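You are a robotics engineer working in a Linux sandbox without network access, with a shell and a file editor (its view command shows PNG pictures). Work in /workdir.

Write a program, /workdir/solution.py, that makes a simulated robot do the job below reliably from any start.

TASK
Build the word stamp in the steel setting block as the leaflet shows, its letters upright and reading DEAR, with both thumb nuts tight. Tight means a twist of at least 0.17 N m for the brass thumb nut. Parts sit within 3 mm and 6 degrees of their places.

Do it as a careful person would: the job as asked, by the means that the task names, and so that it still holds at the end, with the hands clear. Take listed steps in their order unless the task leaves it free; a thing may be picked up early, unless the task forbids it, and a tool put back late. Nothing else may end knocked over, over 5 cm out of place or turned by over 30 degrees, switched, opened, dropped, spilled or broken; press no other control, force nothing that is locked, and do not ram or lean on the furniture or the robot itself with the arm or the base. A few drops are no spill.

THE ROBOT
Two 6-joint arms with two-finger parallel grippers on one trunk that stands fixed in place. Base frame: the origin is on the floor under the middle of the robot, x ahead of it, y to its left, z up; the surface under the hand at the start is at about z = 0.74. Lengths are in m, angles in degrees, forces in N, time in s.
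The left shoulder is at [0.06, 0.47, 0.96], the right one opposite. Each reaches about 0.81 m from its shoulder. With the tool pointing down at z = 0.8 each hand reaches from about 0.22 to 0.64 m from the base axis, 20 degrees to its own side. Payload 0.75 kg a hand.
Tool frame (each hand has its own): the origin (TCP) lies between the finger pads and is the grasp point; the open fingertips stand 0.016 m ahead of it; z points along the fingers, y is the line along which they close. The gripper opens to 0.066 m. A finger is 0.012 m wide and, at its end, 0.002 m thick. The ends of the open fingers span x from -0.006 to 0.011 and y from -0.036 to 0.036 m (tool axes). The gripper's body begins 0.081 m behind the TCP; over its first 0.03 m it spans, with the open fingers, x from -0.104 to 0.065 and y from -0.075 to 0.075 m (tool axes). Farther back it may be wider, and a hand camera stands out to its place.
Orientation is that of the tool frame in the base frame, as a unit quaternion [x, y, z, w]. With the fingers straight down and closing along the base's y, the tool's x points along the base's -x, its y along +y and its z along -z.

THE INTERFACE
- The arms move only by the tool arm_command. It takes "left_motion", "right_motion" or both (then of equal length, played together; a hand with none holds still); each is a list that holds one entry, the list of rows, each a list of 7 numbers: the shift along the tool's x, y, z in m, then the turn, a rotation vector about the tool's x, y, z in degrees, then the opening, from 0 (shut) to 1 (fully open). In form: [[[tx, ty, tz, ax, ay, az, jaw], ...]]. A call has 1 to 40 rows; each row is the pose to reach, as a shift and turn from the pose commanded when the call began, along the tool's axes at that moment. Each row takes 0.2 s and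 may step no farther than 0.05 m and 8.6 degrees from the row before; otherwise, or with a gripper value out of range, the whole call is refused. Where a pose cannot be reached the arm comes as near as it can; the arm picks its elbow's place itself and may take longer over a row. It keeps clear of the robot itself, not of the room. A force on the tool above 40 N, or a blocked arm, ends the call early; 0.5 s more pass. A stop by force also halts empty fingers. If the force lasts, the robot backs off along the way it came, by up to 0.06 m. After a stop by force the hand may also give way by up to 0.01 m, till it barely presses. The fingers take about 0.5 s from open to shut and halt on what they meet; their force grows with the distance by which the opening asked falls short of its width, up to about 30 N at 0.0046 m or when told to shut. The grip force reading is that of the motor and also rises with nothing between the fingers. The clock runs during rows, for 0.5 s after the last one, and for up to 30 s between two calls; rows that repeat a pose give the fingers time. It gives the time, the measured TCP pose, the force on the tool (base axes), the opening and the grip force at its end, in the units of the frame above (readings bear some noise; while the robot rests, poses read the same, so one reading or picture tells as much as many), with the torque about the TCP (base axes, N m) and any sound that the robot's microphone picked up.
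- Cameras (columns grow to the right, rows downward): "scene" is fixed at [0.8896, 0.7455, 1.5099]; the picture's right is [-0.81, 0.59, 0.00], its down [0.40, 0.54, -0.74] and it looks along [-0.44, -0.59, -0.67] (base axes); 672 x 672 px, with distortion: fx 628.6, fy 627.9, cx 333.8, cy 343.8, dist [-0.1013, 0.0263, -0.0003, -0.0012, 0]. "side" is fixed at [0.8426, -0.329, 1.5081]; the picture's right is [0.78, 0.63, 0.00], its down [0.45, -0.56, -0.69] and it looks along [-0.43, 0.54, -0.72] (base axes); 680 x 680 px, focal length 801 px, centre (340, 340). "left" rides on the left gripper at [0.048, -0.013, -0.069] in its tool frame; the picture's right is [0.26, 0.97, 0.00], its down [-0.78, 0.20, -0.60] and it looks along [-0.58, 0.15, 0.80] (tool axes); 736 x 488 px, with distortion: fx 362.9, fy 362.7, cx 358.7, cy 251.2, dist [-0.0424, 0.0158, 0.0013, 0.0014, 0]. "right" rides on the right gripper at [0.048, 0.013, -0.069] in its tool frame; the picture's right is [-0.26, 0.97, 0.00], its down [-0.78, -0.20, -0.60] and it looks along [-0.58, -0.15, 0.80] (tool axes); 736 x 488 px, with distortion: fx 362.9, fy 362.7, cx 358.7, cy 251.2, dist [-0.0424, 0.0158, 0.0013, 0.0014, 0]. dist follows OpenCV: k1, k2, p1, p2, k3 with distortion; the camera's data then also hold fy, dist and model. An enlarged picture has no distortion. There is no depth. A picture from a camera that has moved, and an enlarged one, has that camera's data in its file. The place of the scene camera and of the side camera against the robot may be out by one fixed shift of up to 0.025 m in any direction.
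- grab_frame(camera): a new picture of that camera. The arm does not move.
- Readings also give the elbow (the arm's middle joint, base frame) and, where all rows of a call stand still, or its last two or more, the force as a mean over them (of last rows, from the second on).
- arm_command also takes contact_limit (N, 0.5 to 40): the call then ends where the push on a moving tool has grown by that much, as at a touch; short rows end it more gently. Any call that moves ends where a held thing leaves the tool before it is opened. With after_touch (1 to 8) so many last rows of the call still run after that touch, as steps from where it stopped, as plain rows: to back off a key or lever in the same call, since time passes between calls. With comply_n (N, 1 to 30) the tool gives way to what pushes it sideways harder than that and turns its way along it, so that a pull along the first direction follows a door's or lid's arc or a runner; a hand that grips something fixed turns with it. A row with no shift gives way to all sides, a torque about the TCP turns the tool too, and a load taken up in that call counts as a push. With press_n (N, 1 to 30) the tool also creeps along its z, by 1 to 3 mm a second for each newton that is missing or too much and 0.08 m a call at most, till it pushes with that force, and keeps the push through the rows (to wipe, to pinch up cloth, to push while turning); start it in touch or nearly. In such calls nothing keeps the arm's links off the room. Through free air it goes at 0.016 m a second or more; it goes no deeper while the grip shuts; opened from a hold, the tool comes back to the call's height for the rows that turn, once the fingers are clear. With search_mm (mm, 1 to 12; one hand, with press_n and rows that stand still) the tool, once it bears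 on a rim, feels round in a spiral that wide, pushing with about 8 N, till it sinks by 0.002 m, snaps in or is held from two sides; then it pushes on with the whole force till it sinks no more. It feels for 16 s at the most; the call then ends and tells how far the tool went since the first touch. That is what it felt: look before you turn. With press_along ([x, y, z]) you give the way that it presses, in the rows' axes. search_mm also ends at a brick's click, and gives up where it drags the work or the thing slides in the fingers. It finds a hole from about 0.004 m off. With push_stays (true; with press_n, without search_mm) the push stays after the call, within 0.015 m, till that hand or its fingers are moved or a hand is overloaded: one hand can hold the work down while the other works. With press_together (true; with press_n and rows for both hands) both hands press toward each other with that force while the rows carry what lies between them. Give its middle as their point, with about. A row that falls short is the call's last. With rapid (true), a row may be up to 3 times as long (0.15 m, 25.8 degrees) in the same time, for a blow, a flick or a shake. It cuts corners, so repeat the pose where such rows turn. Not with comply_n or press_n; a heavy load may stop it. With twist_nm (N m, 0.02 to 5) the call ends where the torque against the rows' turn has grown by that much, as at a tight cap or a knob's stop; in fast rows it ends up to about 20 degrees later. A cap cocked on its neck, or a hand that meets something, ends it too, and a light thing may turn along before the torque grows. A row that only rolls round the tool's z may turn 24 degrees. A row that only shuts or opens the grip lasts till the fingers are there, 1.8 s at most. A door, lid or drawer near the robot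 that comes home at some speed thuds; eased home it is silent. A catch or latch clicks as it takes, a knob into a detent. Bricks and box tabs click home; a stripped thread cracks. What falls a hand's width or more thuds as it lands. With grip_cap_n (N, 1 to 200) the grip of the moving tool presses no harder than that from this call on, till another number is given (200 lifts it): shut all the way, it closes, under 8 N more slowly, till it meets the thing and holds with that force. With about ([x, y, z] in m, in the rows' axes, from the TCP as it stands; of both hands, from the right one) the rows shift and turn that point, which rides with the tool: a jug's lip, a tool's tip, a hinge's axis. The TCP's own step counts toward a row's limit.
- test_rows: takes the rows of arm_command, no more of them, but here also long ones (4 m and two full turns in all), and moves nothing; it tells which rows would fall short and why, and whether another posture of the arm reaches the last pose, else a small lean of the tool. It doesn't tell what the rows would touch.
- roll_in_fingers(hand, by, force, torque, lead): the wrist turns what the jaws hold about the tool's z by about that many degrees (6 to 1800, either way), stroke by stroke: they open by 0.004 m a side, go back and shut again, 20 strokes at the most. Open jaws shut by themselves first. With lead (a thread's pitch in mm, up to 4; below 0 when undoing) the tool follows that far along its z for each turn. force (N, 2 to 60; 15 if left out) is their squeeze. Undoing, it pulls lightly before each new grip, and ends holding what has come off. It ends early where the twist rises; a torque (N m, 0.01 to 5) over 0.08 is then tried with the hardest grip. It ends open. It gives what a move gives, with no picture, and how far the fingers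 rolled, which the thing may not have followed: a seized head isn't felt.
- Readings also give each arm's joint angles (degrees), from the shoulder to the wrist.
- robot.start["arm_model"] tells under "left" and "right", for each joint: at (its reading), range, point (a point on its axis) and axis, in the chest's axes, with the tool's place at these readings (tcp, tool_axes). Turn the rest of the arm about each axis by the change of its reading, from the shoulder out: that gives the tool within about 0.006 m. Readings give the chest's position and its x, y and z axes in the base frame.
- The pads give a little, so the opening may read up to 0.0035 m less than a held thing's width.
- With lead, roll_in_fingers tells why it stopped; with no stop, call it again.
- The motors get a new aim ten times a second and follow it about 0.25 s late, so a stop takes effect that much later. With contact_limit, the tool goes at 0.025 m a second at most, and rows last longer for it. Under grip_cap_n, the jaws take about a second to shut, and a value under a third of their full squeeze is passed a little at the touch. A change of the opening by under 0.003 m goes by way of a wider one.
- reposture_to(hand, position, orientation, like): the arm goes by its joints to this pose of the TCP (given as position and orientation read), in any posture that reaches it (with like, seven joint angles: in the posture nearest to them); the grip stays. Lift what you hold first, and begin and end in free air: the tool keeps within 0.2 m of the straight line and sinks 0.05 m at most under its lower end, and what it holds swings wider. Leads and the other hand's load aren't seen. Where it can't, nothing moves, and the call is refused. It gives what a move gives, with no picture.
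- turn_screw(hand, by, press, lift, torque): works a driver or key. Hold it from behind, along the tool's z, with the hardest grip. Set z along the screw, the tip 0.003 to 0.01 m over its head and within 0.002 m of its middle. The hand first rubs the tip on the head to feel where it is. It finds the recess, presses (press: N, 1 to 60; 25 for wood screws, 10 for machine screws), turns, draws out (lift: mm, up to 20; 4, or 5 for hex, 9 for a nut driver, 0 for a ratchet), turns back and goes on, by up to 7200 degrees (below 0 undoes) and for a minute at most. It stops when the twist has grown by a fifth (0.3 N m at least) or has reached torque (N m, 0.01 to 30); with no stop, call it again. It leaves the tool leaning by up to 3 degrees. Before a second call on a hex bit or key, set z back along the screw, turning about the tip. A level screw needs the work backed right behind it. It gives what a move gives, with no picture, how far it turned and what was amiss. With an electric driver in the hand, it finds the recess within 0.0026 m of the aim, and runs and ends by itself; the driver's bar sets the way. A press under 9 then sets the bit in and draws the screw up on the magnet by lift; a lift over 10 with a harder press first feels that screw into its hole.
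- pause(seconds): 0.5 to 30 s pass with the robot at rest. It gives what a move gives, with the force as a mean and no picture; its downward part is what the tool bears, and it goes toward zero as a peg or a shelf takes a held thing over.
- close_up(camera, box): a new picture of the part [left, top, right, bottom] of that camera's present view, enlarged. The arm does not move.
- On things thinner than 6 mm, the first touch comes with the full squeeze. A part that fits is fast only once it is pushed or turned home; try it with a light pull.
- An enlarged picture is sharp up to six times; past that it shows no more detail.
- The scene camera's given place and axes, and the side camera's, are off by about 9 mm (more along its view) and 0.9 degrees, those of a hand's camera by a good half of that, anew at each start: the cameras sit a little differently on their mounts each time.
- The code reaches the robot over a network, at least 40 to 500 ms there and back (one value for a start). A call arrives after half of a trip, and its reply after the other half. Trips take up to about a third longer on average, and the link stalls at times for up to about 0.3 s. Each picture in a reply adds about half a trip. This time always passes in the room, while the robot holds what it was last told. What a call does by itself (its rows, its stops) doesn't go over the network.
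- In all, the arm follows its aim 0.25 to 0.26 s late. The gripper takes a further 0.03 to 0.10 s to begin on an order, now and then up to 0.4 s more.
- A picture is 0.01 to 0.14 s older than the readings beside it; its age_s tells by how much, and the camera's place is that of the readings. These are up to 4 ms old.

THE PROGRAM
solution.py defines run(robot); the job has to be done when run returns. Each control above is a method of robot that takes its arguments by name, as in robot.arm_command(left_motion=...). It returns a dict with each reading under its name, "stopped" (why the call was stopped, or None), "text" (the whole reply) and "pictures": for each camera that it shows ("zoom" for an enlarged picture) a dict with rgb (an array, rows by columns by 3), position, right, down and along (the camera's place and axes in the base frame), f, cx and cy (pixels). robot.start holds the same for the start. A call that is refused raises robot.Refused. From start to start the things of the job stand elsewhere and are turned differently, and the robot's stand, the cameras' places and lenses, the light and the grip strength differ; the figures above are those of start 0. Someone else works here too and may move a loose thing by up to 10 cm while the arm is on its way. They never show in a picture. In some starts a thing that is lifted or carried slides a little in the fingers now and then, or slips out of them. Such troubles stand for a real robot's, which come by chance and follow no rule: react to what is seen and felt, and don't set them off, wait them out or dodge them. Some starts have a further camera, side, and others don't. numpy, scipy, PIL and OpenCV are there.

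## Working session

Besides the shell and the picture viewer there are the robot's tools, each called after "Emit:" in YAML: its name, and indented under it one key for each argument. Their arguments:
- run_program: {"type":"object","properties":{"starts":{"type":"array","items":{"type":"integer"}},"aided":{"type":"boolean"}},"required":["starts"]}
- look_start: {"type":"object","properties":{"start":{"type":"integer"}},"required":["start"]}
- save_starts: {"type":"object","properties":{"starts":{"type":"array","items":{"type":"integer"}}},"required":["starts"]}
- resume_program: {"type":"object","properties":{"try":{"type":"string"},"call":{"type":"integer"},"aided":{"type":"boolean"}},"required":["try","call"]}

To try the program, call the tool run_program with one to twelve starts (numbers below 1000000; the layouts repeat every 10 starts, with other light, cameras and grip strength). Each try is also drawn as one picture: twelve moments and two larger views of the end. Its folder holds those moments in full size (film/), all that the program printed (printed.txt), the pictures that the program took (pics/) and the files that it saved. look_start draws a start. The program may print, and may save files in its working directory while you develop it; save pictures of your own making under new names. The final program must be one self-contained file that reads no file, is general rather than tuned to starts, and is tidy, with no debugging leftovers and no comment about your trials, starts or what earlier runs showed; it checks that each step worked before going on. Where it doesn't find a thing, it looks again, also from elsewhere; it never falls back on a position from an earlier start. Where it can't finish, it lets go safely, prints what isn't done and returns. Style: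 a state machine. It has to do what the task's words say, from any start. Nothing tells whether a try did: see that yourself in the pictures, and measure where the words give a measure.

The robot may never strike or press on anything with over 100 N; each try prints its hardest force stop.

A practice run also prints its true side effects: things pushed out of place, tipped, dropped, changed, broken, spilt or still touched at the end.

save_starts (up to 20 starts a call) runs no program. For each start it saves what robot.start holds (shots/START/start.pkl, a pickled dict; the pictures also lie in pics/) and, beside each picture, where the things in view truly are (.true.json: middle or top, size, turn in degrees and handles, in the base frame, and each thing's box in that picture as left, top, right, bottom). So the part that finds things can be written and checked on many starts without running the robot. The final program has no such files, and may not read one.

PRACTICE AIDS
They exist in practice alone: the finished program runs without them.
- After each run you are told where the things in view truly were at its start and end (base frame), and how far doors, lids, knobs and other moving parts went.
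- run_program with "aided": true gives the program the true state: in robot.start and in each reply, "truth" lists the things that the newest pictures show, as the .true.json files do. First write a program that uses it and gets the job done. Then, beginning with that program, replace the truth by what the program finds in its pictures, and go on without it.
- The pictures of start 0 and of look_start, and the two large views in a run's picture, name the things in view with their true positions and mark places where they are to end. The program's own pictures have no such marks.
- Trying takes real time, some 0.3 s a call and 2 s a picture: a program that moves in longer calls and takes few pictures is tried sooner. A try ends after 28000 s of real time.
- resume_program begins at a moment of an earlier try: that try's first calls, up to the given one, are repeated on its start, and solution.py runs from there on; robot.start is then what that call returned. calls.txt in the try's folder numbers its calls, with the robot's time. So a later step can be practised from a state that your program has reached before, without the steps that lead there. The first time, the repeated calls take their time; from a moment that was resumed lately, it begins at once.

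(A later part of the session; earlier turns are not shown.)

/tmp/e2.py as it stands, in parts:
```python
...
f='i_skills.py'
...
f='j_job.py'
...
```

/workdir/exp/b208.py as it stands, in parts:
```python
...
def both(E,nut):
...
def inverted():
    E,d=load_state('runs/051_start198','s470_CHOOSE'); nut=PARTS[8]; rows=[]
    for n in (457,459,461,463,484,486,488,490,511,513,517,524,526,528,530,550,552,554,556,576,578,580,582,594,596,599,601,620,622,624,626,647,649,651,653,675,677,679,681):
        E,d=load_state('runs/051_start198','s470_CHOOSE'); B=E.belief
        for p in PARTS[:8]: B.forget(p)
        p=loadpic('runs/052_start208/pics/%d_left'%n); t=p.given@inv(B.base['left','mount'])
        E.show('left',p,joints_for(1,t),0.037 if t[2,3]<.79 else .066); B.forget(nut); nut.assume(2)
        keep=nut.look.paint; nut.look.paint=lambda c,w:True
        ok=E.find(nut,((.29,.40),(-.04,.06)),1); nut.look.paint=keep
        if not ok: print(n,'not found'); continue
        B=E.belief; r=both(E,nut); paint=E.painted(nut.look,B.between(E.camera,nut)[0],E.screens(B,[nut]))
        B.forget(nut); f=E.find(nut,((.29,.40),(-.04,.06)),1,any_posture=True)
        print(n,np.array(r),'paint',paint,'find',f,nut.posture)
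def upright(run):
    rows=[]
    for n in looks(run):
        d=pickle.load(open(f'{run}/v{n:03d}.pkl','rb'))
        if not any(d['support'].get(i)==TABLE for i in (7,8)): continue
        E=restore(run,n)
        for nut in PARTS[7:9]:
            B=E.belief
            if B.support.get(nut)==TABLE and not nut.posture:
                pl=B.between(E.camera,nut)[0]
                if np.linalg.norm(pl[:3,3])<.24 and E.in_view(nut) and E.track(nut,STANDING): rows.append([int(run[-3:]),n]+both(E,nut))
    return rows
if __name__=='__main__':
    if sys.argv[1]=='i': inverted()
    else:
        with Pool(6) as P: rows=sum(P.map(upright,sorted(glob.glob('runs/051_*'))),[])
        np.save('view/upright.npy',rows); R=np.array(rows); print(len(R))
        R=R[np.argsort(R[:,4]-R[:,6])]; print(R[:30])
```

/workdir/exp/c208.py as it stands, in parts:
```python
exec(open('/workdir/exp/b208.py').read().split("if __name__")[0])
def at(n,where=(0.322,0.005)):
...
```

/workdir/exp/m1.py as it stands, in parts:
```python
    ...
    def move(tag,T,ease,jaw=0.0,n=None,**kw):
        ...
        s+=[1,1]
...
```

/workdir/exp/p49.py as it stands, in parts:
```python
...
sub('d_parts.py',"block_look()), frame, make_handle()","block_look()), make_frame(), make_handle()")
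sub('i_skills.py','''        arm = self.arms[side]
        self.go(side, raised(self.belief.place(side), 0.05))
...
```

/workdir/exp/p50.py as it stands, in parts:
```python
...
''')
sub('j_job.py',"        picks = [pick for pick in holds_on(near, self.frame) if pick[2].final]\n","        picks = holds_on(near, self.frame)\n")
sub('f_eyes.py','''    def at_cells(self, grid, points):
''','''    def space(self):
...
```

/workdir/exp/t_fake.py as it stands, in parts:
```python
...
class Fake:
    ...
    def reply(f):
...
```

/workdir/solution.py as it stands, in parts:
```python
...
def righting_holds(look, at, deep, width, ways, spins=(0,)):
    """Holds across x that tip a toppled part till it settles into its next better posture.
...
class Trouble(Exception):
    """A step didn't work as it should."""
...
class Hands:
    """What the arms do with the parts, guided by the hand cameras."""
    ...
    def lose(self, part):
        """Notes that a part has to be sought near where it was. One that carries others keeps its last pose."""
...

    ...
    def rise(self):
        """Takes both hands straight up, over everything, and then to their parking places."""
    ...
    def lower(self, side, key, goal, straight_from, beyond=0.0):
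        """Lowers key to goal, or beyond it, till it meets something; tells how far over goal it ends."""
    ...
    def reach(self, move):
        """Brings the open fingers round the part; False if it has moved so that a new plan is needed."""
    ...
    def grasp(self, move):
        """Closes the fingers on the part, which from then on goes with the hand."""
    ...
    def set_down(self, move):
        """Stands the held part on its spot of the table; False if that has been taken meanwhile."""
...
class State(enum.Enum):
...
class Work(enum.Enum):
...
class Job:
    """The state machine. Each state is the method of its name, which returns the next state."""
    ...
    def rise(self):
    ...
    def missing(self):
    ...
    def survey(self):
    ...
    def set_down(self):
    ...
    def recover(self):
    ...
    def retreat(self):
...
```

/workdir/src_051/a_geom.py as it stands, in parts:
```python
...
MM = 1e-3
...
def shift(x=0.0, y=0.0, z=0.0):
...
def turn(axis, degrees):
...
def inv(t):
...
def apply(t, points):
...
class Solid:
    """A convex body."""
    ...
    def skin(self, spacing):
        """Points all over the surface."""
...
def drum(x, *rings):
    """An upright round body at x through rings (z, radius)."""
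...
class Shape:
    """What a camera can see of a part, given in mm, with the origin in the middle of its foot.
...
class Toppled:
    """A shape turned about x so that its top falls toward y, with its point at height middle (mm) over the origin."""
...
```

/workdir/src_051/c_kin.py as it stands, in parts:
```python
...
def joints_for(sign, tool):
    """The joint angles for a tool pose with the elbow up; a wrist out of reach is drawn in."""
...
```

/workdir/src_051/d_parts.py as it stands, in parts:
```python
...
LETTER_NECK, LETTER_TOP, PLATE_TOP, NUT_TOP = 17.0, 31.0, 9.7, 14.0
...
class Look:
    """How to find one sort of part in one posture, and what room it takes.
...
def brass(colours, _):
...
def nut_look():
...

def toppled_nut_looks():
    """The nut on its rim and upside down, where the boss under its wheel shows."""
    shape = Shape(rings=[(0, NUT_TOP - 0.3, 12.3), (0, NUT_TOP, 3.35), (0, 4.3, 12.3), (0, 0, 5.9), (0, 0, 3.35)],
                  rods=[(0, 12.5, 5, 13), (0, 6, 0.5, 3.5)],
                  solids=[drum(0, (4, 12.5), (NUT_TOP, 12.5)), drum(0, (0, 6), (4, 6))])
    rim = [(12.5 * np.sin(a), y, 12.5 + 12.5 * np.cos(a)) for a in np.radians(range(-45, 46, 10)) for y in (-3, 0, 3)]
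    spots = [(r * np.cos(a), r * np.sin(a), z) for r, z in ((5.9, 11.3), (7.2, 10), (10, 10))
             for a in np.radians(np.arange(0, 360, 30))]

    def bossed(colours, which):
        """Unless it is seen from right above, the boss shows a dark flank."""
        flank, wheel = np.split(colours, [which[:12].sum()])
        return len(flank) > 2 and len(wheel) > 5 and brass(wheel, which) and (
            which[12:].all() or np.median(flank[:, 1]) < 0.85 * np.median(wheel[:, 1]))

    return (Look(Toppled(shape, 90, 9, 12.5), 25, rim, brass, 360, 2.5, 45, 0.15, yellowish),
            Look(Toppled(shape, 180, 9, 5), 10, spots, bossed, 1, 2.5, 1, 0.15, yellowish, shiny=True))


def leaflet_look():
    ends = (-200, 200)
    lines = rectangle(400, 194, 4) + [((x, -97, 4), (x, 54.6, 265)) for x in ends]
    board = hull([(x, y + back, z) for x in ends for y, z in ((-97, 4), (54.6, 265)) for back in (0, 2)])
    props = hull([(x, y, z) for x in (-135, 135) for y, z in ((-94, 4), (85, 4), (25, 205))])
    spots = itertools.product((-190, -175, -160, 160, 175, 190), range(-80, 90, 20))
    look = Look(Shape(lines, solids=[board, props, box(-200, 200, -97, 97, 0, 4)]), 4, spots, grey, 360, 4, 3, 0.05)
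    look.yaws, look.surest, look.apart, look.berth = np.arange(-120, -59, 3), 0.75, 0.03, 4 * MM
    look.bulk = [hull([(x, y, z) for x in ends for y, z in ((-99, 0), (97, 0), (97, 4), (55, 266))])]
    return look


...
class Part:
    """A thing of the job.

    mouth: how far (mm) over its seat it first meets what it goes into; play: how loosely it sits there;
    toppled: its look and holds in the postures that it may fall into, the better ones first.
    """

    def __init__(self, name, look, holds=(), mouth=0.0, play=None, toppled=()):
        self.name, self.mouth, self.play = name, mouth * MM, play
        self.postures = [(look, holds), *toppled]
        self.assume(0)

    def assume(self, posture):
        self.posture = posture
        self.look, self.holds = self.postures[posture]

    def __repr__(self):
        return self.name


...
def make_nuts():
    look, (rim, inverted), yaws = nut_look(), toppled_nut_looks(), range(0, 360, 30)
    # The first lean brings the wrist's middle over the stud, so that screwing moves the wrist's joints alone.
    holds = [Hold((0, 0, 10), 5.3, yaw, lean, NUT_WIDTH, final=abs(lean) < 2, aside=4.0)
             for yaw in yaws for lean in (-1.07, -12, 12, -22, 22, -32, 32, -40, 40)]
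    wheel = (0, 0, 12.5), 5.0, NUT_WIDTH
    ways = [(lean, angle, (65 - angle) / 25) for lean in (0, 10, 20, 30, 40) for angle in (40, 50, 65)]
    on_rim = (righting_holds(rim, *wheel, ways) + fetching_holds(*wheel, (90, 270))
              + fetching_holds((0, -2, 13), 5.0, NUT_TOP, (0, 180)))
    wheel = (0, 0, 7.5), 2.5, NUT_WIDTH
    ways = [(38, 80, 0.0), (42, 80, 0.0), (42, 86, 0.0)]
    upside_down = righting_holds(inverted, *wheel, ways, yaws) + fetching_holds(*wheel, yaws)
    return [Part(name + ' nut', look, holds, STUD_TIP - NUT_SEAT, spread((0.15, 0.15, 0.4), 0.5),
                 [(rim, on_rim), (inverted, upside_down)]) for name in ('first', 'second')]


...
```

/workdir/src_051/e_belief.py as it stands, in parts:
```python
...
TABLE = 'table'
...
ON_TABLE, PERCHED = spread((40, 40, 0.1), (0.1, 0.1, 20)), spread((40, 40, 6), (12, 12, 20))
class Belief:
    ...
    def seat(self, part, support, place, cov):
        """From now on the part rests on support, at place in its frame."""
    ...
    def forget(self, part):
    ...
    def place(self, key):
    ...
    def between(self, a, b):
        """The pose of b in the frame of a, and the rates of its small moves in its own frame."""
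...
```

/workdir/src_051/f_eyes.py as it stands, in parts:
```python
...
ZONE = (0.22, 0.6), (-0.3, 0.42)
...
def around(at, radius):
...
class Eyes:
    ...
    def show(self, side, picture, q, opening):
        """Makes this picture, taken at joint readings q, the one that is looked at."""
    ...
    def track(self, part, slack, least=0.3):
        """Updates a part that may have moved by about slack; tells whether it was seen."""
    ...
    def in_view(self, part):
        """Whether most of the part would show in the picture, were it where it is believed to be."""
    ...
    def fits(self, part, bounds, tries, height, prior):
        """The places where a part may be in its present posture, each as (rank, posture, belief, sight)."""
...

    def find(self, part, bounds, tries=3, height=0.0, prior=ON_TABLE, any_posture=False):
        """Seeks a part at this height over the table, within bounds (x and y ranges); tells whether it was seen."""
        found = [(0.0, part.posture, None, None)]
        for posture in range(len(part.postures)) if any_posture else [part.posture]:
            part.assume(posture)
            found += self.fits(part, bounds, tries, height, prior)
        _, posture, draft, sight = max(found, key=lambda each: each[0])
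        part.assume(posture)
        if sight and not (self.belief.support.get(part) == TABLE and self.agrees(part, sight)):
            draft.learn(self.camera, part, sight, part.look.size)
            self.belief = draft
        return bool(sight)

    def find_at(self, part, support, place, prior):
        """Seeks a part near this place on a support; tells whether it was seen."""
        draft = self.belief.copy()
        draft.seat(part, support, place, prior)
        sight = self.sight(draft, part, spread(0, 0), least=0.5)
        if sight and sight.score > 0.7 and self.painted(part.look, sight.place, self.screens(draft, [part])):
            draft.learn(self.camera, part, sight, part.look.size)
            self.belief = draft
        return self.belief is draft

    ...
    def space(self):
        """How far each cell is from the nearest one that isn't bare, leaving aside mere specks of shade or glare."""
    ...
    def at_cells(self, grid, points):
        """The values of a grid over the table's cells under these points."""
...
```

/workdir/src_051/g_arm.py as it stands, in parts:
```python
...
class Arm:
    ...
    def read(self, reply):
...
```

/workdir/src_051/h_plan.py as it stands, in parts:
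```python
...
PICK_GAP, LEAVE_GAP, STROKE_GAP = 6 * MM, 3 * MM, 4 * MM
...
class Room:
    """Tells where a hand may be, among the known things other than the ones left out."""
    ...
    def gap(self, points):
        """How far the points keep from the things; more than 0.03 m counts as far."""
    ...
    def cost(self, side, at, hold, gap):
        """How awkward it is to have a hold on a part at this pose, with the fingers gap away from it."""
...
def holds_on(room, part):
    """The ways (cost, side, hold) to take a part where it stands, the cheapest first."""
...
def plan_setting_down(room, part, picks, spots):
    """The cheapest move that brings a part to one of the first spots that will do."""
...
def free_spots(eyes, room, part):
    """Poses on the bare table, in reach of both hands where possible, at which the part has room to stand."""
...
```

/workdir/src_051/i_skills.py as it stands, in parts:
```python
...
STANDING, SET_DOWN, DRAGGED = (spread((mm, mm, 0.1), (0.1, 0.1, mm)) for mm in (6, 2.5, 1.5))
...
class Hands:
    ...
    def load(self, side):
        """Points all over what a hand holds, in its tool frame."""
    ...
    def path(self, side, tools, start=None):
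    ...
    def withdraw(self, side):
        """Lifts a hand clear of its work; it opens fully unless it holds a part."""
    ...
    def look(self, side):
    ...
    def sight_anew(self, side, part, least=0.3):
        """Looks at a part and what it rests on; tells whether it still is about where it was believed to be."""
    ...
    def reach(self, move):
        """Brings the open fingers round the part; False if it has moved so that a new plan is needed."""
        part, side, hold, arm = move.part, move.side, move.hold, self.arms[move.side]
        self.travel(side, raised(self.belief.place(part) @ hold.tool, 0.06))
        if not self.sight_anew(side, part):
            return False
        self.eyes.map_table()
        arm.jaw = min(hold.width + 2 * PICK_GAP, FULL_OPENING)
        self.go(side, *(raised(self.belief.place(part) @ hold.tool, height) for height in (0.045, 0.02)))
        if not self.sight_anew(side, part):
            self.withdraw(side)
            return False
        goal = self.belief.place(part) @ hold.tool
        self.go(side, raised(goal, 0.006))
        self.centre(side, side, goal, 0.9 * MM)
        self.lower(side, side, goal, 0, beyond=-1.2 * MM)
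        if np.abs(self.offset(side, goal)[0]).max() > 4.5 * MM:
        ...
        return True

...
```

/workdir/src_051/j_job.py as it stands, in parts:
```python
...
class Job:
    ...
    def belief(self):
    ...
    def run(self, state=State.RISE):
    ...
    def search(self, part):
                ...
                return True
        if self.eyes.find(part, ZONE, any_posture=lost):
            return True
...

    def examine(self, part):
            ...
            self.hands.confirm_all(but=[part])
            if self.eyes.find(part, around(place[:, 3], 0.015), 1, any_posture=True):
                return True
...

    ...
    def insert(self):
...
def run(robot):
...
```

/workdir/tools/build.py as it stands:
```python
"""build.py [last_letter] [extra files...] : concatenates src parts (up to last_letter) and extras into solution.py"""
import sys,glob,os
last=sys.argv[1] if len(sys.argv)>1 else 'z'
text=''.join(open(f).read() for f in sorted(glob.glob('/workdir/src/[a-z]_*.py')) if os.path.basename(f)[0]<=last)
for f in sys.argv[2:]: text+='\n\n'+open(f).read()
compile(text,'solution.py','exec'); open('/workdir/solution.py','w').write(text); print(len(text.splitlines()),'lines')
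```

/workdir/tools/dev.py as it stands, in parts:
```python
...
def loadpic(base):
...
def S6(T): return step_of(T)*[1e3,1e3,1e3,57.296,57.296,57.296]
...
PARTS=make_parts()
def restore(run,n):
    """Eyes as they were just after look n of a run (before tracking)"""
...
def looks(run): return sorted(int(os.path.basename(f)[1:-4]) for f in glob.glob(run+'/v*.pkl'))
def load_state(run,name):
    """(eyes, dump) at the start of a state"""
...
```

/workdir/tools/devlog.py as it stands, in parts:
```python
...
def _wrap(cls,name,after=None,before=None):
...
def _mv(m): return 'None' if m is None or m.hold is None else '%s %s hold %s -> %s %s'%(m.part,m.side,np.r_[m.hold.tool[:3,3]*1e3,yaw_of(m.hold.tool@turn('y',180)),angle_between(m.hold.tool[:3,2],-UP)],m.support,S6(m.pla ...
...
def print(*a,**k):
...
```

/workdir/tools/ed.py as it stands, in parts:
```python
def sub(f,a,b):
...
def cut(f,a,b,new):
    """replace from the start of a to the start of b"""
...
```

View /workdir/view/208_f.png

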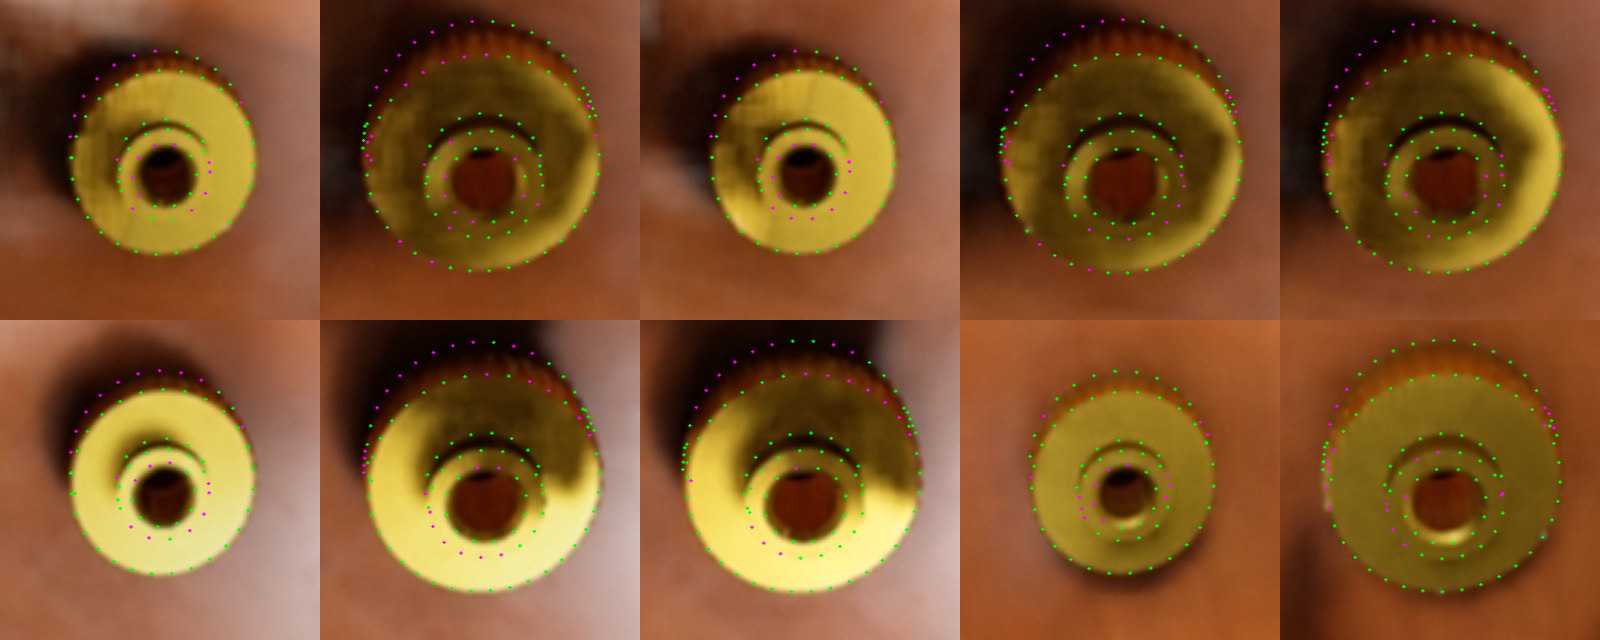

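```bash
cd /workdir && cat tools/ed.py && python - <<'E'
import sys; sys.path.insert(0,'tools')
from ed import *
cut('src/d_parts.py','def toppled_nut_looks():','def leaflet_look():','''def nut_on_rim_look():
    shape = Shape(rings=[(0, NUT_TOP - 0.3, 12.3), (0, NUT_TOP, 3.35), (0, 4.3, 12.3), (0, 0, 5.95), (0, 0, 4.05)],
                  rods=[(0, 12.5, 5, 13), (0, 6, 0.5, 3.5)],
                  solids=[drum(0, (4, 12.5), (NUT_TOP, 12.5)), drum(0, (0, 6), (4, 6))])
    spots = [(12.5 * np.sin(a), y, 12.5 + 12.5 * np.cos(a))
             for a in np.radians(range(-45, 46, 10)) for y in (-3, 0, 3)]
    return Look(Toppled(shape, 90, 9, 12.5), 25, spots, brass, 360, 2.5, 45, 0.15, yellowish)


def inverted_nut_look():
    """The nut upside down, where the boss under its wheel shows."""
    shape = Shape(rings=[(0, 10, 11.95), (0, 0.3, 12.3), (0, 10, 6.05), (0, NUT_TOP, 5.95), (0, NUT_TOP, 4.05)],
                  rods=[(0, 12.5, 1, 9)], solids=[drum(0, (0, 12.3), (10, 12.0)), drum(0, (10, 6), (NUT_TOP, 5.9))])
    spots = [(r * np.cos(a), r * np.sin(a), z) for r, z in ((5.9, 11.3), (7.2, 10), (10, 10))
             for a in np.radians(np.arange(0, 360, 30))]

    def bossed(colours, which):
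        """Unless it is seen from right above, the boss shows a dark flank."""
        flank, wheel = np.split(colours, [which[:12].sum()])
        return len(flank) > 2 and len(wheel) > 5 and brass(wheel, which) and (
            which[12:].all() or np.median(flank[:, 1]) < 0.85 * np.median(wheel[:, 1]))

    return Look(shape, 10, spots, bossed, 1, 2.5, 1, 0.15, yellowish, shiny=True)


''')
sub('src/d_parts.py',"look, (rim, inverted), yaws = nut_look(), toppled_nut_looks(), range(0, 360, 30)","look, rim, inverted, yaws = nut_look(), nut_on_rim_look(), inverted_nut_look(), range(0, 360, 30)")
E
grep -n -A3 "^def nut_on_rim_look\|^def leaflet_look" src/d_parts.py | head -20
cat > exp/e208.py <<'E'
exec(open('/workdir/exp/b208.py').read().rsplit("if __name__",1)[0])
def ranks(E,nut,r=0.015):
    at=E.belief.place(nut)[:,3]; keep=nut.posture; out=[]
    for k in range(3):
        nut.assume(k); out.append(max([f[0] for f in E.fits(nut,around(at,r),1,0.0,ON_TABLE)],default=0))
    nut.assume(keep); return out
def inv_rows():
    for n in (457,459,461,463,484,486,488,490,511,513,517,524,526,528,530,550,552,554,556,576,578,580,582,594,596,599,601,620,622,624,626,647,649,651,653,675,677,679,681):
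        E,d=load_state('runs/051_start198','s470_CHOOSE'); B=E.belief; nut=PARTS[8]
        for p in PARTS[:8]: B.forget(p)
        p=loadpic('runs/052_start208/pics/%d_left'%n); t=p.given@inv(B.base['left','mount'])
        E.show('left',p,joints_for(1,t),0.037 if t[2,3]<.79 else .066); B.forget(nut); nut.assume(2)
        B.x[B.slot[TABLE]][2]-=.001
        keep=nut.look.paint; nut.look.paint=lambda c,w:True
        ok=E.find(nut,((.29,.40),(-.04,.06)),1); nut.look.paint=keep
        if not ok: print(n,'not found'); continue
        print(n,np.array(both(E,nut)),np.array(ranks(E,nut)))
def up_rows(run):
    rows=[]
    for n in looks(run):
        d=pickle.load(open(f'{run}/v{n:03d}.pkl','rb'))
        if not any(d['support'].get(i)==TABLE for i in (7,8)): continue
        E=restore(run,n)
        for nut in PARTS[7:9]:
            B=E.belief
            if B.support.get(nut)==TABLE and not nut.posture:
                pl=B.between(E.camera,nut)[0]
                if np.linalg.norm(pl[:3,3])<.24 and E.in_view(nut) and E.track(nut,STANDING): rows.append([int(run[-3:]),n]+both(E,nut)+ranks(E,nut))
    return rows
if __name__=='__main__':
    if sys.argv[1]=='i': inv_rows()
    else:
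        rows=sum(map(up_rows,sorted(glob.glob('runs/051_*'))),[])
        np.save('view/upright.npy',rows); R=np.array(rows); print(len(R))
        print(R[np.argsort(R[:,4]-R[:,6])][:12]); print(R[np.argsort(R[:,8]-R[:,9:].max(axis=1))][:20])
E
(python exp/e208.py u > view/b208_u.txt 2>&1 &) ; time python exp/e208.py i; sleep 60; cat view/b208_u.txt
```

```text
def sub(f,a,b):
    f='/workdir/src/'+f if '/' not in f else f
    s=open(f).read(); assert s.count(a)==1,(f,s.count(a),a); open(f,'w').write(s.replace(a,b))
def cut(f,a,b,new):
    """replace from the start of a to the start of b"""
    f='/workdir/src/'+f if '/' not in f else f
    s=open(f).read(); i=s.index(a); j=s.index(b,i) if b else len(s); open(f,'w').write(s[:i]+new+s[j:])
144:def nut_on_rim_look():
145-    shape = Shape(rings=[(0, NUT_TOP - 0.3, 12.3), (0, NUT_TOP, 3.35), (0, 4.3, 12.3), (0, 0, 5.95), (0, 0, 4.05)],
146-                  rods=[(0, 12.5, 5, 13), (0, 6, 0.5, 3.5)],
147-                  solids=[drum(0, (4, 12.5), (NUT_TOP, 12.5)), drum(0, (0, 6), (4, 6))])
--
169:def leaflet_look():
170-    ends = (-200, 200)
171-    lines = rectangle(400, 194, 4) + [((x, -97, 4), (x, 54.6, 265)) for x in ends]
172-    board = hull([(x, y + back, z) for x in ends for y, z in ((-97, 4), (54.6, 265)) for back in (0, 2)])
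457 [316.89  33.46   0.72   0.7    0.83   0.8 ] [0.39 0.34 0.52]
459 [226.09  31.11   0.67   0.65   0.81   0.78] [0.36 0.33 0.53]
461 [160.61  16.02   0.49   0.47   0.68   0.62] [0.   0.   0.41]
463 [124.    22.21   0.48   0.41   0.7    0.69] [0.   0.   0.44]
484 [308.21  31.     0.78   0.78   0.78   0.75] [0.43 0.37 0.5 ]
486 [229.17  31.33   0.67   0.65   0.76   0.71] [0.36 0.   0.48]
488 [160.69  16.14   0.49   0.46   0.72   0.66] [0.   0.   0.43]
490 [122.8   22.43   0.38   0.34   0.76   0.68] [0.   0.   0.43]
511 [308.47  30.93   0.78   0.78   0.78   0.75] [0.43 0.42 0.5 ]
513 [227.94  30.91   0.71   0.7    0.72   0.69] [0.39 0.   0.47]
517 [160.03  15.79   0.54   0.48   0.74   0.64] [0.   0.   0.42]
524 [307.    31.42   0.78   0.72   0.78   0.75] [0.4  0.37 0.5 ]
526 [228.42  31.09   0.71   0.7    0.78   0.75] [0.39 0.35 0.5 ]
528 [162.23  16.15   0.47   0.44   0.67   0.57] [0.   0.   0.38]
530 [123.25  21.67   0.4    0.37   0.76   0.71] [0.   0.   0.45]
550 [305.29  31.15   0.78   0.77   0.76   0.73] [0.43 0.36 0.49]
552 [228.22  31.67   0.71   0.7    0.8    0.77] [0.39 0.25 0.49]
554 [161.25  15.61   0.45   0.43   0.63   0.55] [0.   0.   0.37]
556 [124.46  21.66   0.4    0.33   0.77   0.69] [0.   0.   0.44]
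576 [306.25  31.11   0.78   0.72   0.76   0.73] [0.4  0.36 0.49]
578 [226.89  31.1    0.71   0.7    0.79   0.72] [0.38 0.   0.49]
580 [160.94  15.99   0.46   0.44   0.67   0.61] [0.   0.   0.41]
582 [123.74  21.6    0.41   0.37   0.77   0.72] [0.   0.   0.46]
594 [306.86  31.25   0.83   0.8    0.84   0.84] [0.45 0.41 0.56]
596 [226.58  31.14   0.71   0.7    0.79   0.76] [0.38 0.38 0.52]
599 [160.86  15.44   0.42   0.35   0.73   0.67] [0.   0.   0.44]
601 [124.61  21.78   0.31   0.31   0.73   0.72] [0.   0.   0.46]
620 [307.5   31.25   0.83   0.8    0.78   0.75] [0.45 0.35 0.5 ]
622 [226.95  31.11   0.67   0.65   0.79   0.76] [0.36 0.   0.52]
624 [160.68  15.83   0.42   0.31   0.7    0.63] [0.   0.   0.42]
626 [123.54  21.88   0.46   0.42   0.8    0.78] [0.   0.   0.48]
647 [308.47  31.12   0.78   0.78   0.78   0.75] [0.39 0.37 0.5 ]
649 [228.34  31.12   0.67   0.65   0.83   0.83] [0.36 0.25 0.53]
651 [159.69  16.18   0.39   0.31   0.68   0.65] [0.   0.   0.43]
653 [122.86  21.55   0.34   0.28   0.76   0.76] [0.   0.   0.48]
675 [306.8   31.32   0.78   0.78   0.81   0.8 ] [0.43 0.35 0.53]
677 [227.31  30.79   0.76   0.75   0.74   0.7 ] [0.41 0.   0.48]
679 [161.26  16.98   0.66   0.65   0.8    0.71] [0.39 0.   0.47]
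681 [123.45  22.64   0.6    0.53   0.8    0.7 ] [0.   0.   0.44]
real	1m23.084s
user	1m16.696s
sys	0m6.690s
```

```bash
cd /workdir && for i in $(seq 50); do [ -s view/b208_u.txt ] && break; sleep 10; done; cat view/b208_u.txt
```

```text
187
[[198.   359.   227.75  33.55   0.57   0.53   0.42   0.38   0.     0.     0.  ]
 [193.   246.   195.26  37.23   0.74   0.72   0.53   0.52   0.39   0.     0.  ]
 [196.   303.   160.1   16.76   0.78   0.69   0.56   0.51   0.41   0.     0.  ]
 [198.   365.   148.42  31.76   0.71   0.71   0.48   0.43   0.42   0.     0.  ]
 [199.   295.   235.86  62.01   0.95   0.95   0.71   0.68   0.52   0.     0.  ]
 [189.   384.   151.17  15.62   0.74   0.72   0.5    0.49   0.43   0.     0.  ]
 [196.   400.   156.93  17.38   0.76   0.71   0.51   0.46   0.44   0.3    0.  ]
 [197.   245.   201.52  50.1    0.67   0.61   0.41   0.41   0.35   0.     0.  ]
 [189.   305.   148.3   15.93   0.8    0.76   0.53   0.5    0.47   0.     0.  ]
 [196.   186.   227.75  56.25   0.85   0.8    0.57   0.56   0.44   0.     0.  ]
 [198.   385.   159.63  17.96   0.78   0.76   0.49   0.48   0.45   0.     0.  ]
 [188.   315.   154.06  16.25   0.72   0.68   0.43   0.39   0.41   0.     0.  ]]
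[[195.   221.   216.06  40.07   0.73   0.69   0.4    0.36   0.39   0.4    0.  ]
 [193.    76.   142.3   27.5    0.82   0.76   0.35   0.31   0.     0.     0.  ]
 [194.   429.   148.08  18.09   0.79   0.76   0.44   0.44   0.     0.     0.  ]
 [196.   199.   167.46   5.7    0.92   0.89   0.39   0.39   0.     0.     0.  ]
 [198.   362.   216.52  27.4    0.65   0.55   0.32   0.27   0.     0.     0.  ]
 [198.   359.   227.75  33.55   0.57   0.53   0.42   0.38   0.     0.     0.  ]
 [198.   280.   220.57  41.28   0.76   0.71   0.44   0.43   0.39   0.38   0.  ]
 [197.   243.   226.69  42.69   0.7    0.66   0.35   0.34   0.36   0.34   0.  ]
 [199.   300.   222.57  23.75   0.68   0.63   0.36   0.36   0.36   0.34   0.  ]
 [188.   279.   211.42  46.78   0.78   0.77   0.39   0.36   0.43   0.35   0.  ]
 [198.    82.   237.31  47.53   0.84   0.81   0.46   0.43   0.49   0.37   0.  ]
 [193.   290.   211.    33.93   0.85   0.84   0.41   0.36   0.49   0.35   0.  ]
 [196.   400.   156.93  17.38   0.76   0.71   0.51   0.46   0.44   0.3    0.  ]
 [197.   204.   193.54  47.09   0.89   0.86   0.27   0.26   0.43   0.27   0.  ]
 [188.   281.   186.3   55.19   0.89   0.85   0.44   0.44   0.48   0.32   0.  ]
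 [191.   136.   181.67  13.9    0.71   0.57   0.4    0.37   0.3    0.     0.  ]
 [197.   245.   201.52  50.1    0.67   0.61   0.41   0.41   0.35   0.     0.  ]
 [200.    97.   153.44  40.81   0.78   0.69   0.31   0.3    0.36   0.     0.  ]
 [191.   452.   123.    33.53   0.65   0.63   0.35   0.33   0.36   0.     0.  ]
 [191.   173.   213.75  34.8    0.73   0.72   0.31   0.29   0.38   0.     0.  ]]
```

```bash
cd /workdir && python - <<'E'
import sys; sys.path.insert(0,'tools')
from ed import *
sub('d_parts.py',"""    ways = [(38, 80, 0.0), (42, 80, 0.0), (42, 86, 0.0)]
""","""    # It falls on its rim from 69 degrees on, and the hand's body leaves room for hardly 80.
    ways = [(35, 76, 0.4), (36, 78, 0.0), (38, 76, 0.4), (39.5, 78, 0.0), (34, 73, 1.5), (37, 73, 1.5)]
""")
sub('d_parts.py',"""    toppled: its look and holds in the postures that it may fall into, the better ones first.
    \"\"\"

    def __init__(self, name, look, holds=(), mouth=0.0, play=None, toppled=()):
        self.name, self.mouth, self.play = name, mouth * MM, play
""","""    toppled: its look and holds in the postures that it may fall into, the better ones first;
    alike: those of its postures that look the same from afar.
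    \"\"\"

    def __init__(self, name, look, holds=(), mouth=0.0, play=None, toppled=(), alike=()):
        self.name, self.mouth, self.play, self.alike = name, mouth * MM, play, alike
""")
sub('d_parts.py',"[(rim, on_rim), (inverted, upside_down)]) for name","[(rim, on_rim), (inverted, upside_down)], (0, 2)) for name")
sub('f_eyes.py','''    def find(self, part, bounds, tries=3, height=0.0, prior=ON_TABLE, any_posture=False):
        """Seeks a part at this height over the table, within bounds (x and y ranges); tells whether it was seen."""
        found = [(0.0, part.posture, None, None)]
        for posture in range(len(part.postures)) if any_posture else [part.posture]:
''','''    def find(self, part, bounds, tries=3, height=0.0, prior=ON_TABLE, postures=()):
        """Seeks a part at this height over the table, within bounds (x and y ranges); tells whether it was seen.

        It is sought in its believed posture, unless others are named.
        """
        found = [(0.0, part.posture, None, None)]
        for posture in postures or [part.posture]:
''')
sub('f_eyes.py','''    def find_at(self''','''    def flipped(self, part):
        """Whether a part on the table proves, from close by, to lie in another posture that looks like its own."""
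        posture = part.posture
        if posture in part.alike and self.belief.support[part] == TABLE:
            self.find(part, around(self.belief.place(part)[:, 3], 0.015), 1, postures=part.alike)
        return part.posture != posture

    def find_at(self''')
sub('i_skills.py','''        if not self.sight_anew(side, part):
            self.withdraw(side)''','''        if not self.sight_anew(side, part) or self.eyes.flipped(part):
            self.withdraw(side)''')
sub('j_job.py',"self.eyes.find(part, ZONE, any_posture=lost)","self.eyes.find(part, ZONE, postures=range(len(part.postures) * lost))")
sub('j_job.py',"1, any_posture=True)","1, postures=range(len(part.postures)))")
E
cat > exp/f208.py <<'E'
exec(open('/workdir/tools/dev.py').read())
import random
what=sys.argv[1]; N=int(sys.argv[2]); rnd=random.Random(1)
idx,post={'inv':(8,2),'rim':(8,1),'side':(2,1)}[what]
res={}
for run in sorted(glob.glob('runs/051_*')):
    names=[os.path.basename(f)[:-4] for f in sorted(glob.glob(run+'/s*_CHOOSE.pkl'))]
    name=next(n for n in names if pickle.load(open(f'{run}/{n}.pkl','rb'))['steps'][0]==(idx,'PLACE'))
    for k in range(N):
        E,d=load_state(run,name); B=E.belief; part=PARTS[idx]; part.assume(post)
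        while True:
            at=shift(rnd.uniform(.28,.52),rnd.uniform(-.08,.28))@turn('z',rnd.uniform(0,360)); B.seat(part,TABLE,at,SET_DOWN)
            room=Room(B,PARTS,[part]); pts=apply(B.place(part),Solid(part.look.corners).skin(8*MM))
            if room.gap(pts)>2*MM and E.at_cells(E.space(),pts).min()>0: break
        out='loop'; trail=[]
        for step in range(3):
            room=Room(B,PARTS,[part]); m=plan_setting_down(room,part,holds_on(room,part),free_spots(E,room,part))
            if m is None: out='none%d'%step; break
            if m.hold.cost<10:
                out='right%d'%step; trail.append('%.1f+%.1f+%.1f'%(m.hold.cost,room.cost(m.side,B.place(part),m.hold,PICK_GAP),room.cost(m.side,B.place(TABLE)@m.place,m.hold,LEAVE_GAP))); break
            B.seat(part,TABLE,m.place,SET_DOWN); trail.append(S6(m.place)[[0,1,5]].round())
        res[out]=res.get(out,0)+1
        if out!='right0' or k==0: print(run[-3:],S6(at)[[0,1,5]].round(),out,trail)
print(res)
E
time python exp/f208.py inv 4
```

```text
188 [341.  98. 162.] right0 ['0.4+2.7+2.7']
189 [333.  78. 178.] right0 ['0.4+2.2+2.9']
191 [ 309.   40. -100.] right0 ['0.4+2.2+2.8']
193 [338. 207. 149.] right0 ['0.4+2.2+2.9']
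194 [422.  62.  61.] right0 ['0.4+2.2+2.9']
194 [401. 274. -83.] none0 []
195 [ 390.   17. -163.] right0 ['0.4+2.2+2.9']
196 [396.  48. 125.] right0 ['0.4+2.2+2.9']
196 [472. 207. -66.] right1 [array([320.,   0.,   0.]), '0.4+2.2+2.9']
197 [300. -74.   5.] right0 ['0.4+2.2+2.9']
198 [ 306.  244. -176.] right0 ['0.4+2.2+2.9']
199 [334. 153. 142.] right0 ['0.4+2.2+2.8']
200 [380.  11.   3.] right0 ['0.4+2.2+2.9']
201 [351. 100. 117.] right0 ['0.4+2.1+2.8']
{'right0': 46, 'none0': 1, 'right1': 1}
real	0m51.330s
user	0m51.264s
sys	0m0.142s
```

```bash
cd /workdir && (python exp/f208.py rim 4 > view/f_rim.txt 2>&1 &); time python exp/f208.py side 4; cat view/f_rim.txt
```

```text
188 [312. 225. -85.] right0 ['1.2+1.1+3.1']
188 [325. 277. -50.] right1 [array([320.,  20.,   0.]), '1.2+1.1+3.1']
189 [ 322.  118. -107.] right0 ['1.2+1.3+3.1']
191 [318. 110.  61.] right0 ['2.5+0.5+5.1']
191 [285. -74.  53.] right1 [array([320.,   0.,  90.]), '2.5+1.1+2.0']
193 [328.  38.  -5.] right0 ['1.2+1.1+3.1']
193 [356. 225. -38.] right1 [array([320.,  20.,  30.]), '2.5+0.5+4.3']
193 [398. 231.  56.] right1 [array([320.,  20.,  30.]), '2.5+0.5+4.3']
194 [400. 206.  28.] right1 [array([320.,   0.,   0.]), '1.2+1.1+3.1']
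194 [350. 242.  51.] right1 [array([320.,   0., 150.]), '2.5+0.5+4.3']
195 [ 510.  -37. -144.] right1 [array([ 320.,   40., -120.]), '2.5+0.5+3.1']
195 [411. 267. -86.] loop [array([300.,   0.,  60.]), array([300.,   0.,  60.]), array([300.,   0.,  60.])]
196 [ 514.  -31. -180.] right0 ['1.2+1.5+3.1']
196 [ 419.   -4. -103.] right1 [array([320.,  20.,  30.]), '2.5+0.5+4.3']
196 [519. -63. -73.] right1 [array([320.,  20.,  30.]), '2.5+0.5+4.3']
197 [499. -75.  52.] right0 ['2.5+0.7+3.1']
198 [ 491.   73. -122.] right1 [array([320.,  20.,   0.]), '1.2+1.1+3.1']
198 [ 516.  -66. -169.] right1 [array([320.,  20.,   0.]), '1.2+1.1+3.1']
199 [353.  73.  88.] right0 ['2.5+1.1+2.0']
200 [352. 169.   2.] right1 [array([380.,  20., 120.]), '1.2+1.1+3.1']
200 [ 480.  -48. -140.] right1 [array([380.,  20., -60.]), '1.2+1.1+3.1']
200 [425. -15. -43.] right1 [array([380.,  20., 120.]), '1.2+1.1+3.1']
201 [475. 241. 114.] right0 ['1.2+1.1+3.1']
201 [293. 103.  63.] loop [array([300.,  20.,  60.]), array([300.,  20.,  60.]), array([300.,  20.,  60.])]
{'right0': 32, 'right1': 14, 'loop': 2}
188 [341.  98. 162.] right1 [array([320.,   0.,   0.]), '1.0+0.5+0.5']
188 [496. -69.   9.] right1 [array([320.,   0.,   0.]), '1.0+0.5+0.5']
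189 [332.  72.  10.] right0 ['1.0+0.5+0.5']
191 [325. 277. -50.] right1 [array([320.,   0.,   0.]), '1.0+0.5+0.5']
191 [421. 238. -55.] right1 [array([320.,   0.,   0.]), '1.0+0.5+0.5']
193 [401. 132.  12.] right0 ['1.0+0.5+0.5']
194 [374.  96.  11.] right0 ['1.0+0.5+0.5']
194 [401. 274. -83.] none0 []
195 [410. 230.  84.] right0 ['1.0+0.5+0.5']
195 [ 403.  263. -152.] right1 [array([320.,   0.,   0.]), '1.0+0.5+0.5']
195 [510. -78. -78.] right1 [array([320.,   0.,   0.]), '1.0+0.5+0.5']
196 [477. 239. -93.] right0 ['1.0+1.4+0.5']
197 [ 409.  144. -140.] right0 ['1.0+0.8+1.1']
197 [472. 207. -66.] right1 [array([320.,   0.,  60.]), '1.0+0.5+0.5']
198 [461.  10.  39.] right0 ['1.0+0.1+1.1']
199 [357.  91.   9.] right0 ['1.0+0.5+0.5']
200 [285. -74.  53.] right0 ['1.0+0.1+1.1']
200 [ 453.  -22. -106.] right1 [array([360.,   0.,   0.]), '1.0+0.5+0.5']
201 [294.  27. -12.] right0 ['1.0+0.5+0.5']
201 [354. 258. -92.] right1 [array([340.,   0.,   0.]), '1.0+0.5+0.5']
201 [491. -66. -65.] right1 [array([340.,   0.,   0.]), '1.0+0.5+0.5']
201 [511. 125.  62.] right1 [array([340.,   0.,   0.]), '1.0+0.5+0.5']
{'right1': 11, 'right0': 36, 'none0': 1}
real	0m33.664s
user	0m33.415s
sys	0m0.084s
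```

```bash
cd /workdir && cat > exp/x_inv.py <<'E'
MOST_TROUBLES=12
def _until(job,part,state,done):
    for _ in range(40):
        try: state=getattr(job,state.name.lower())()
        except Trouble as t:
            print(state.name,t); job.troubles+=1; state=State.RECOVER
            if job.troubles>6: raise
        if state is State.CHOOSE and part not in job.missing() and done(): return
        if state is State.RETREAT: raise Trouble('gave up')
def _topple(job,part,at,deep,width,ways,spins):
    import random
    job.steps=[(part,Work.PLACE)]; job.tries=0
    post=part.posture
    for _ in range(3):
        part.holds=righting_holds(part.look,at,deep,width,ways,spins)
        room=job.hands.room([part]); part.posture=1
        spots=list(free_spots(job.eyes,room,part)); part.posture=post; random.Random(int(job.hands.arms['left'].reply['clock']*10)).shuffle(spots)
        picks=holds_on(room,part)
        job.move=next((m for m in (plan_setting_down(room,part,picks,[s]) for s in spots) if m and room.cost(m.side,job.belief.place(TABLE)@m.place,m.hold,LEAVE_GAP)<5),None)
        print('TOPPLE',part,len(picks),_mv(job.move))
        if job.move is None: part.assume(post); return False
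        if job.hands.reach(job.move): break
    job.hands.grasp(job.move); job.hands.set_down(job.move); job.hands.lose(part)
    _until(job,part,State.SURVEY,lambda:True)
    print('  -> posture',part.posture,S6(job.belief.place(part))); return True
_grasp=Hands.grasp
class _Upright(Exception): pass
_ARMED=[False]
def _g(self,move):
    if _ARMED[0]:
        print('  grasp posture',move.part.posture,'hold cost',move.hold.cost,'at call',_N[0])
        if move.part.posture==0: raise _Upright()
    _grasp(self,move)
Hands.grasp=_g
_wrap(Eyes,'flipped',lambda s,r,p:r and print('  FLIPPED to',p.posture))
def _run(robot):
    job=Job(robot); job.draws=9; job.rise(); job.survey()
    S=range(0,360,30); W=[(-38,-80,0),(-42,-80,0),(-36,-78,0),(-40,-78,0)]
    for k,nut in enumerate(job.nuts):
        try:
            _ARMED[0]=False
            _topple(job,nut,(0,0,10),3.5,25,W,S)
            if nut.posture==1: _topple(job,nut,(0,0,12.5),4,25,[(-20,-60,0),(-30,-60,0),(-10,-55,0),(-40,-60,0)],(0,))
            print('START with posture',nut.posture)
            if k and nut.posture==2: nut.assume(0); print('  belief falsified')
            _ARMED[0]=True; job.steps=[(nut,Work.PLACE)]; job.tries=0
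            _until(job,nut,State.CHOOSE,lambda:False)
        except _Upright:
            job.hands.withdraw(job.move.side); job.hands.look(job.move.side); print('RIGHTED',nut,'tries',job.tries,'v%03d'%_N[0])
        except Trouble as t:
            print('FAILED',k,t); job.troubles=0; job.recover(); job.survey()
    job.retreat()
E
python tools/build.py z tools/devlog.py exp/x_inv.py && python -c "
import ast;ast.parse(open('/workdir/solution.py').read())"
```

```text
2533 lines
```

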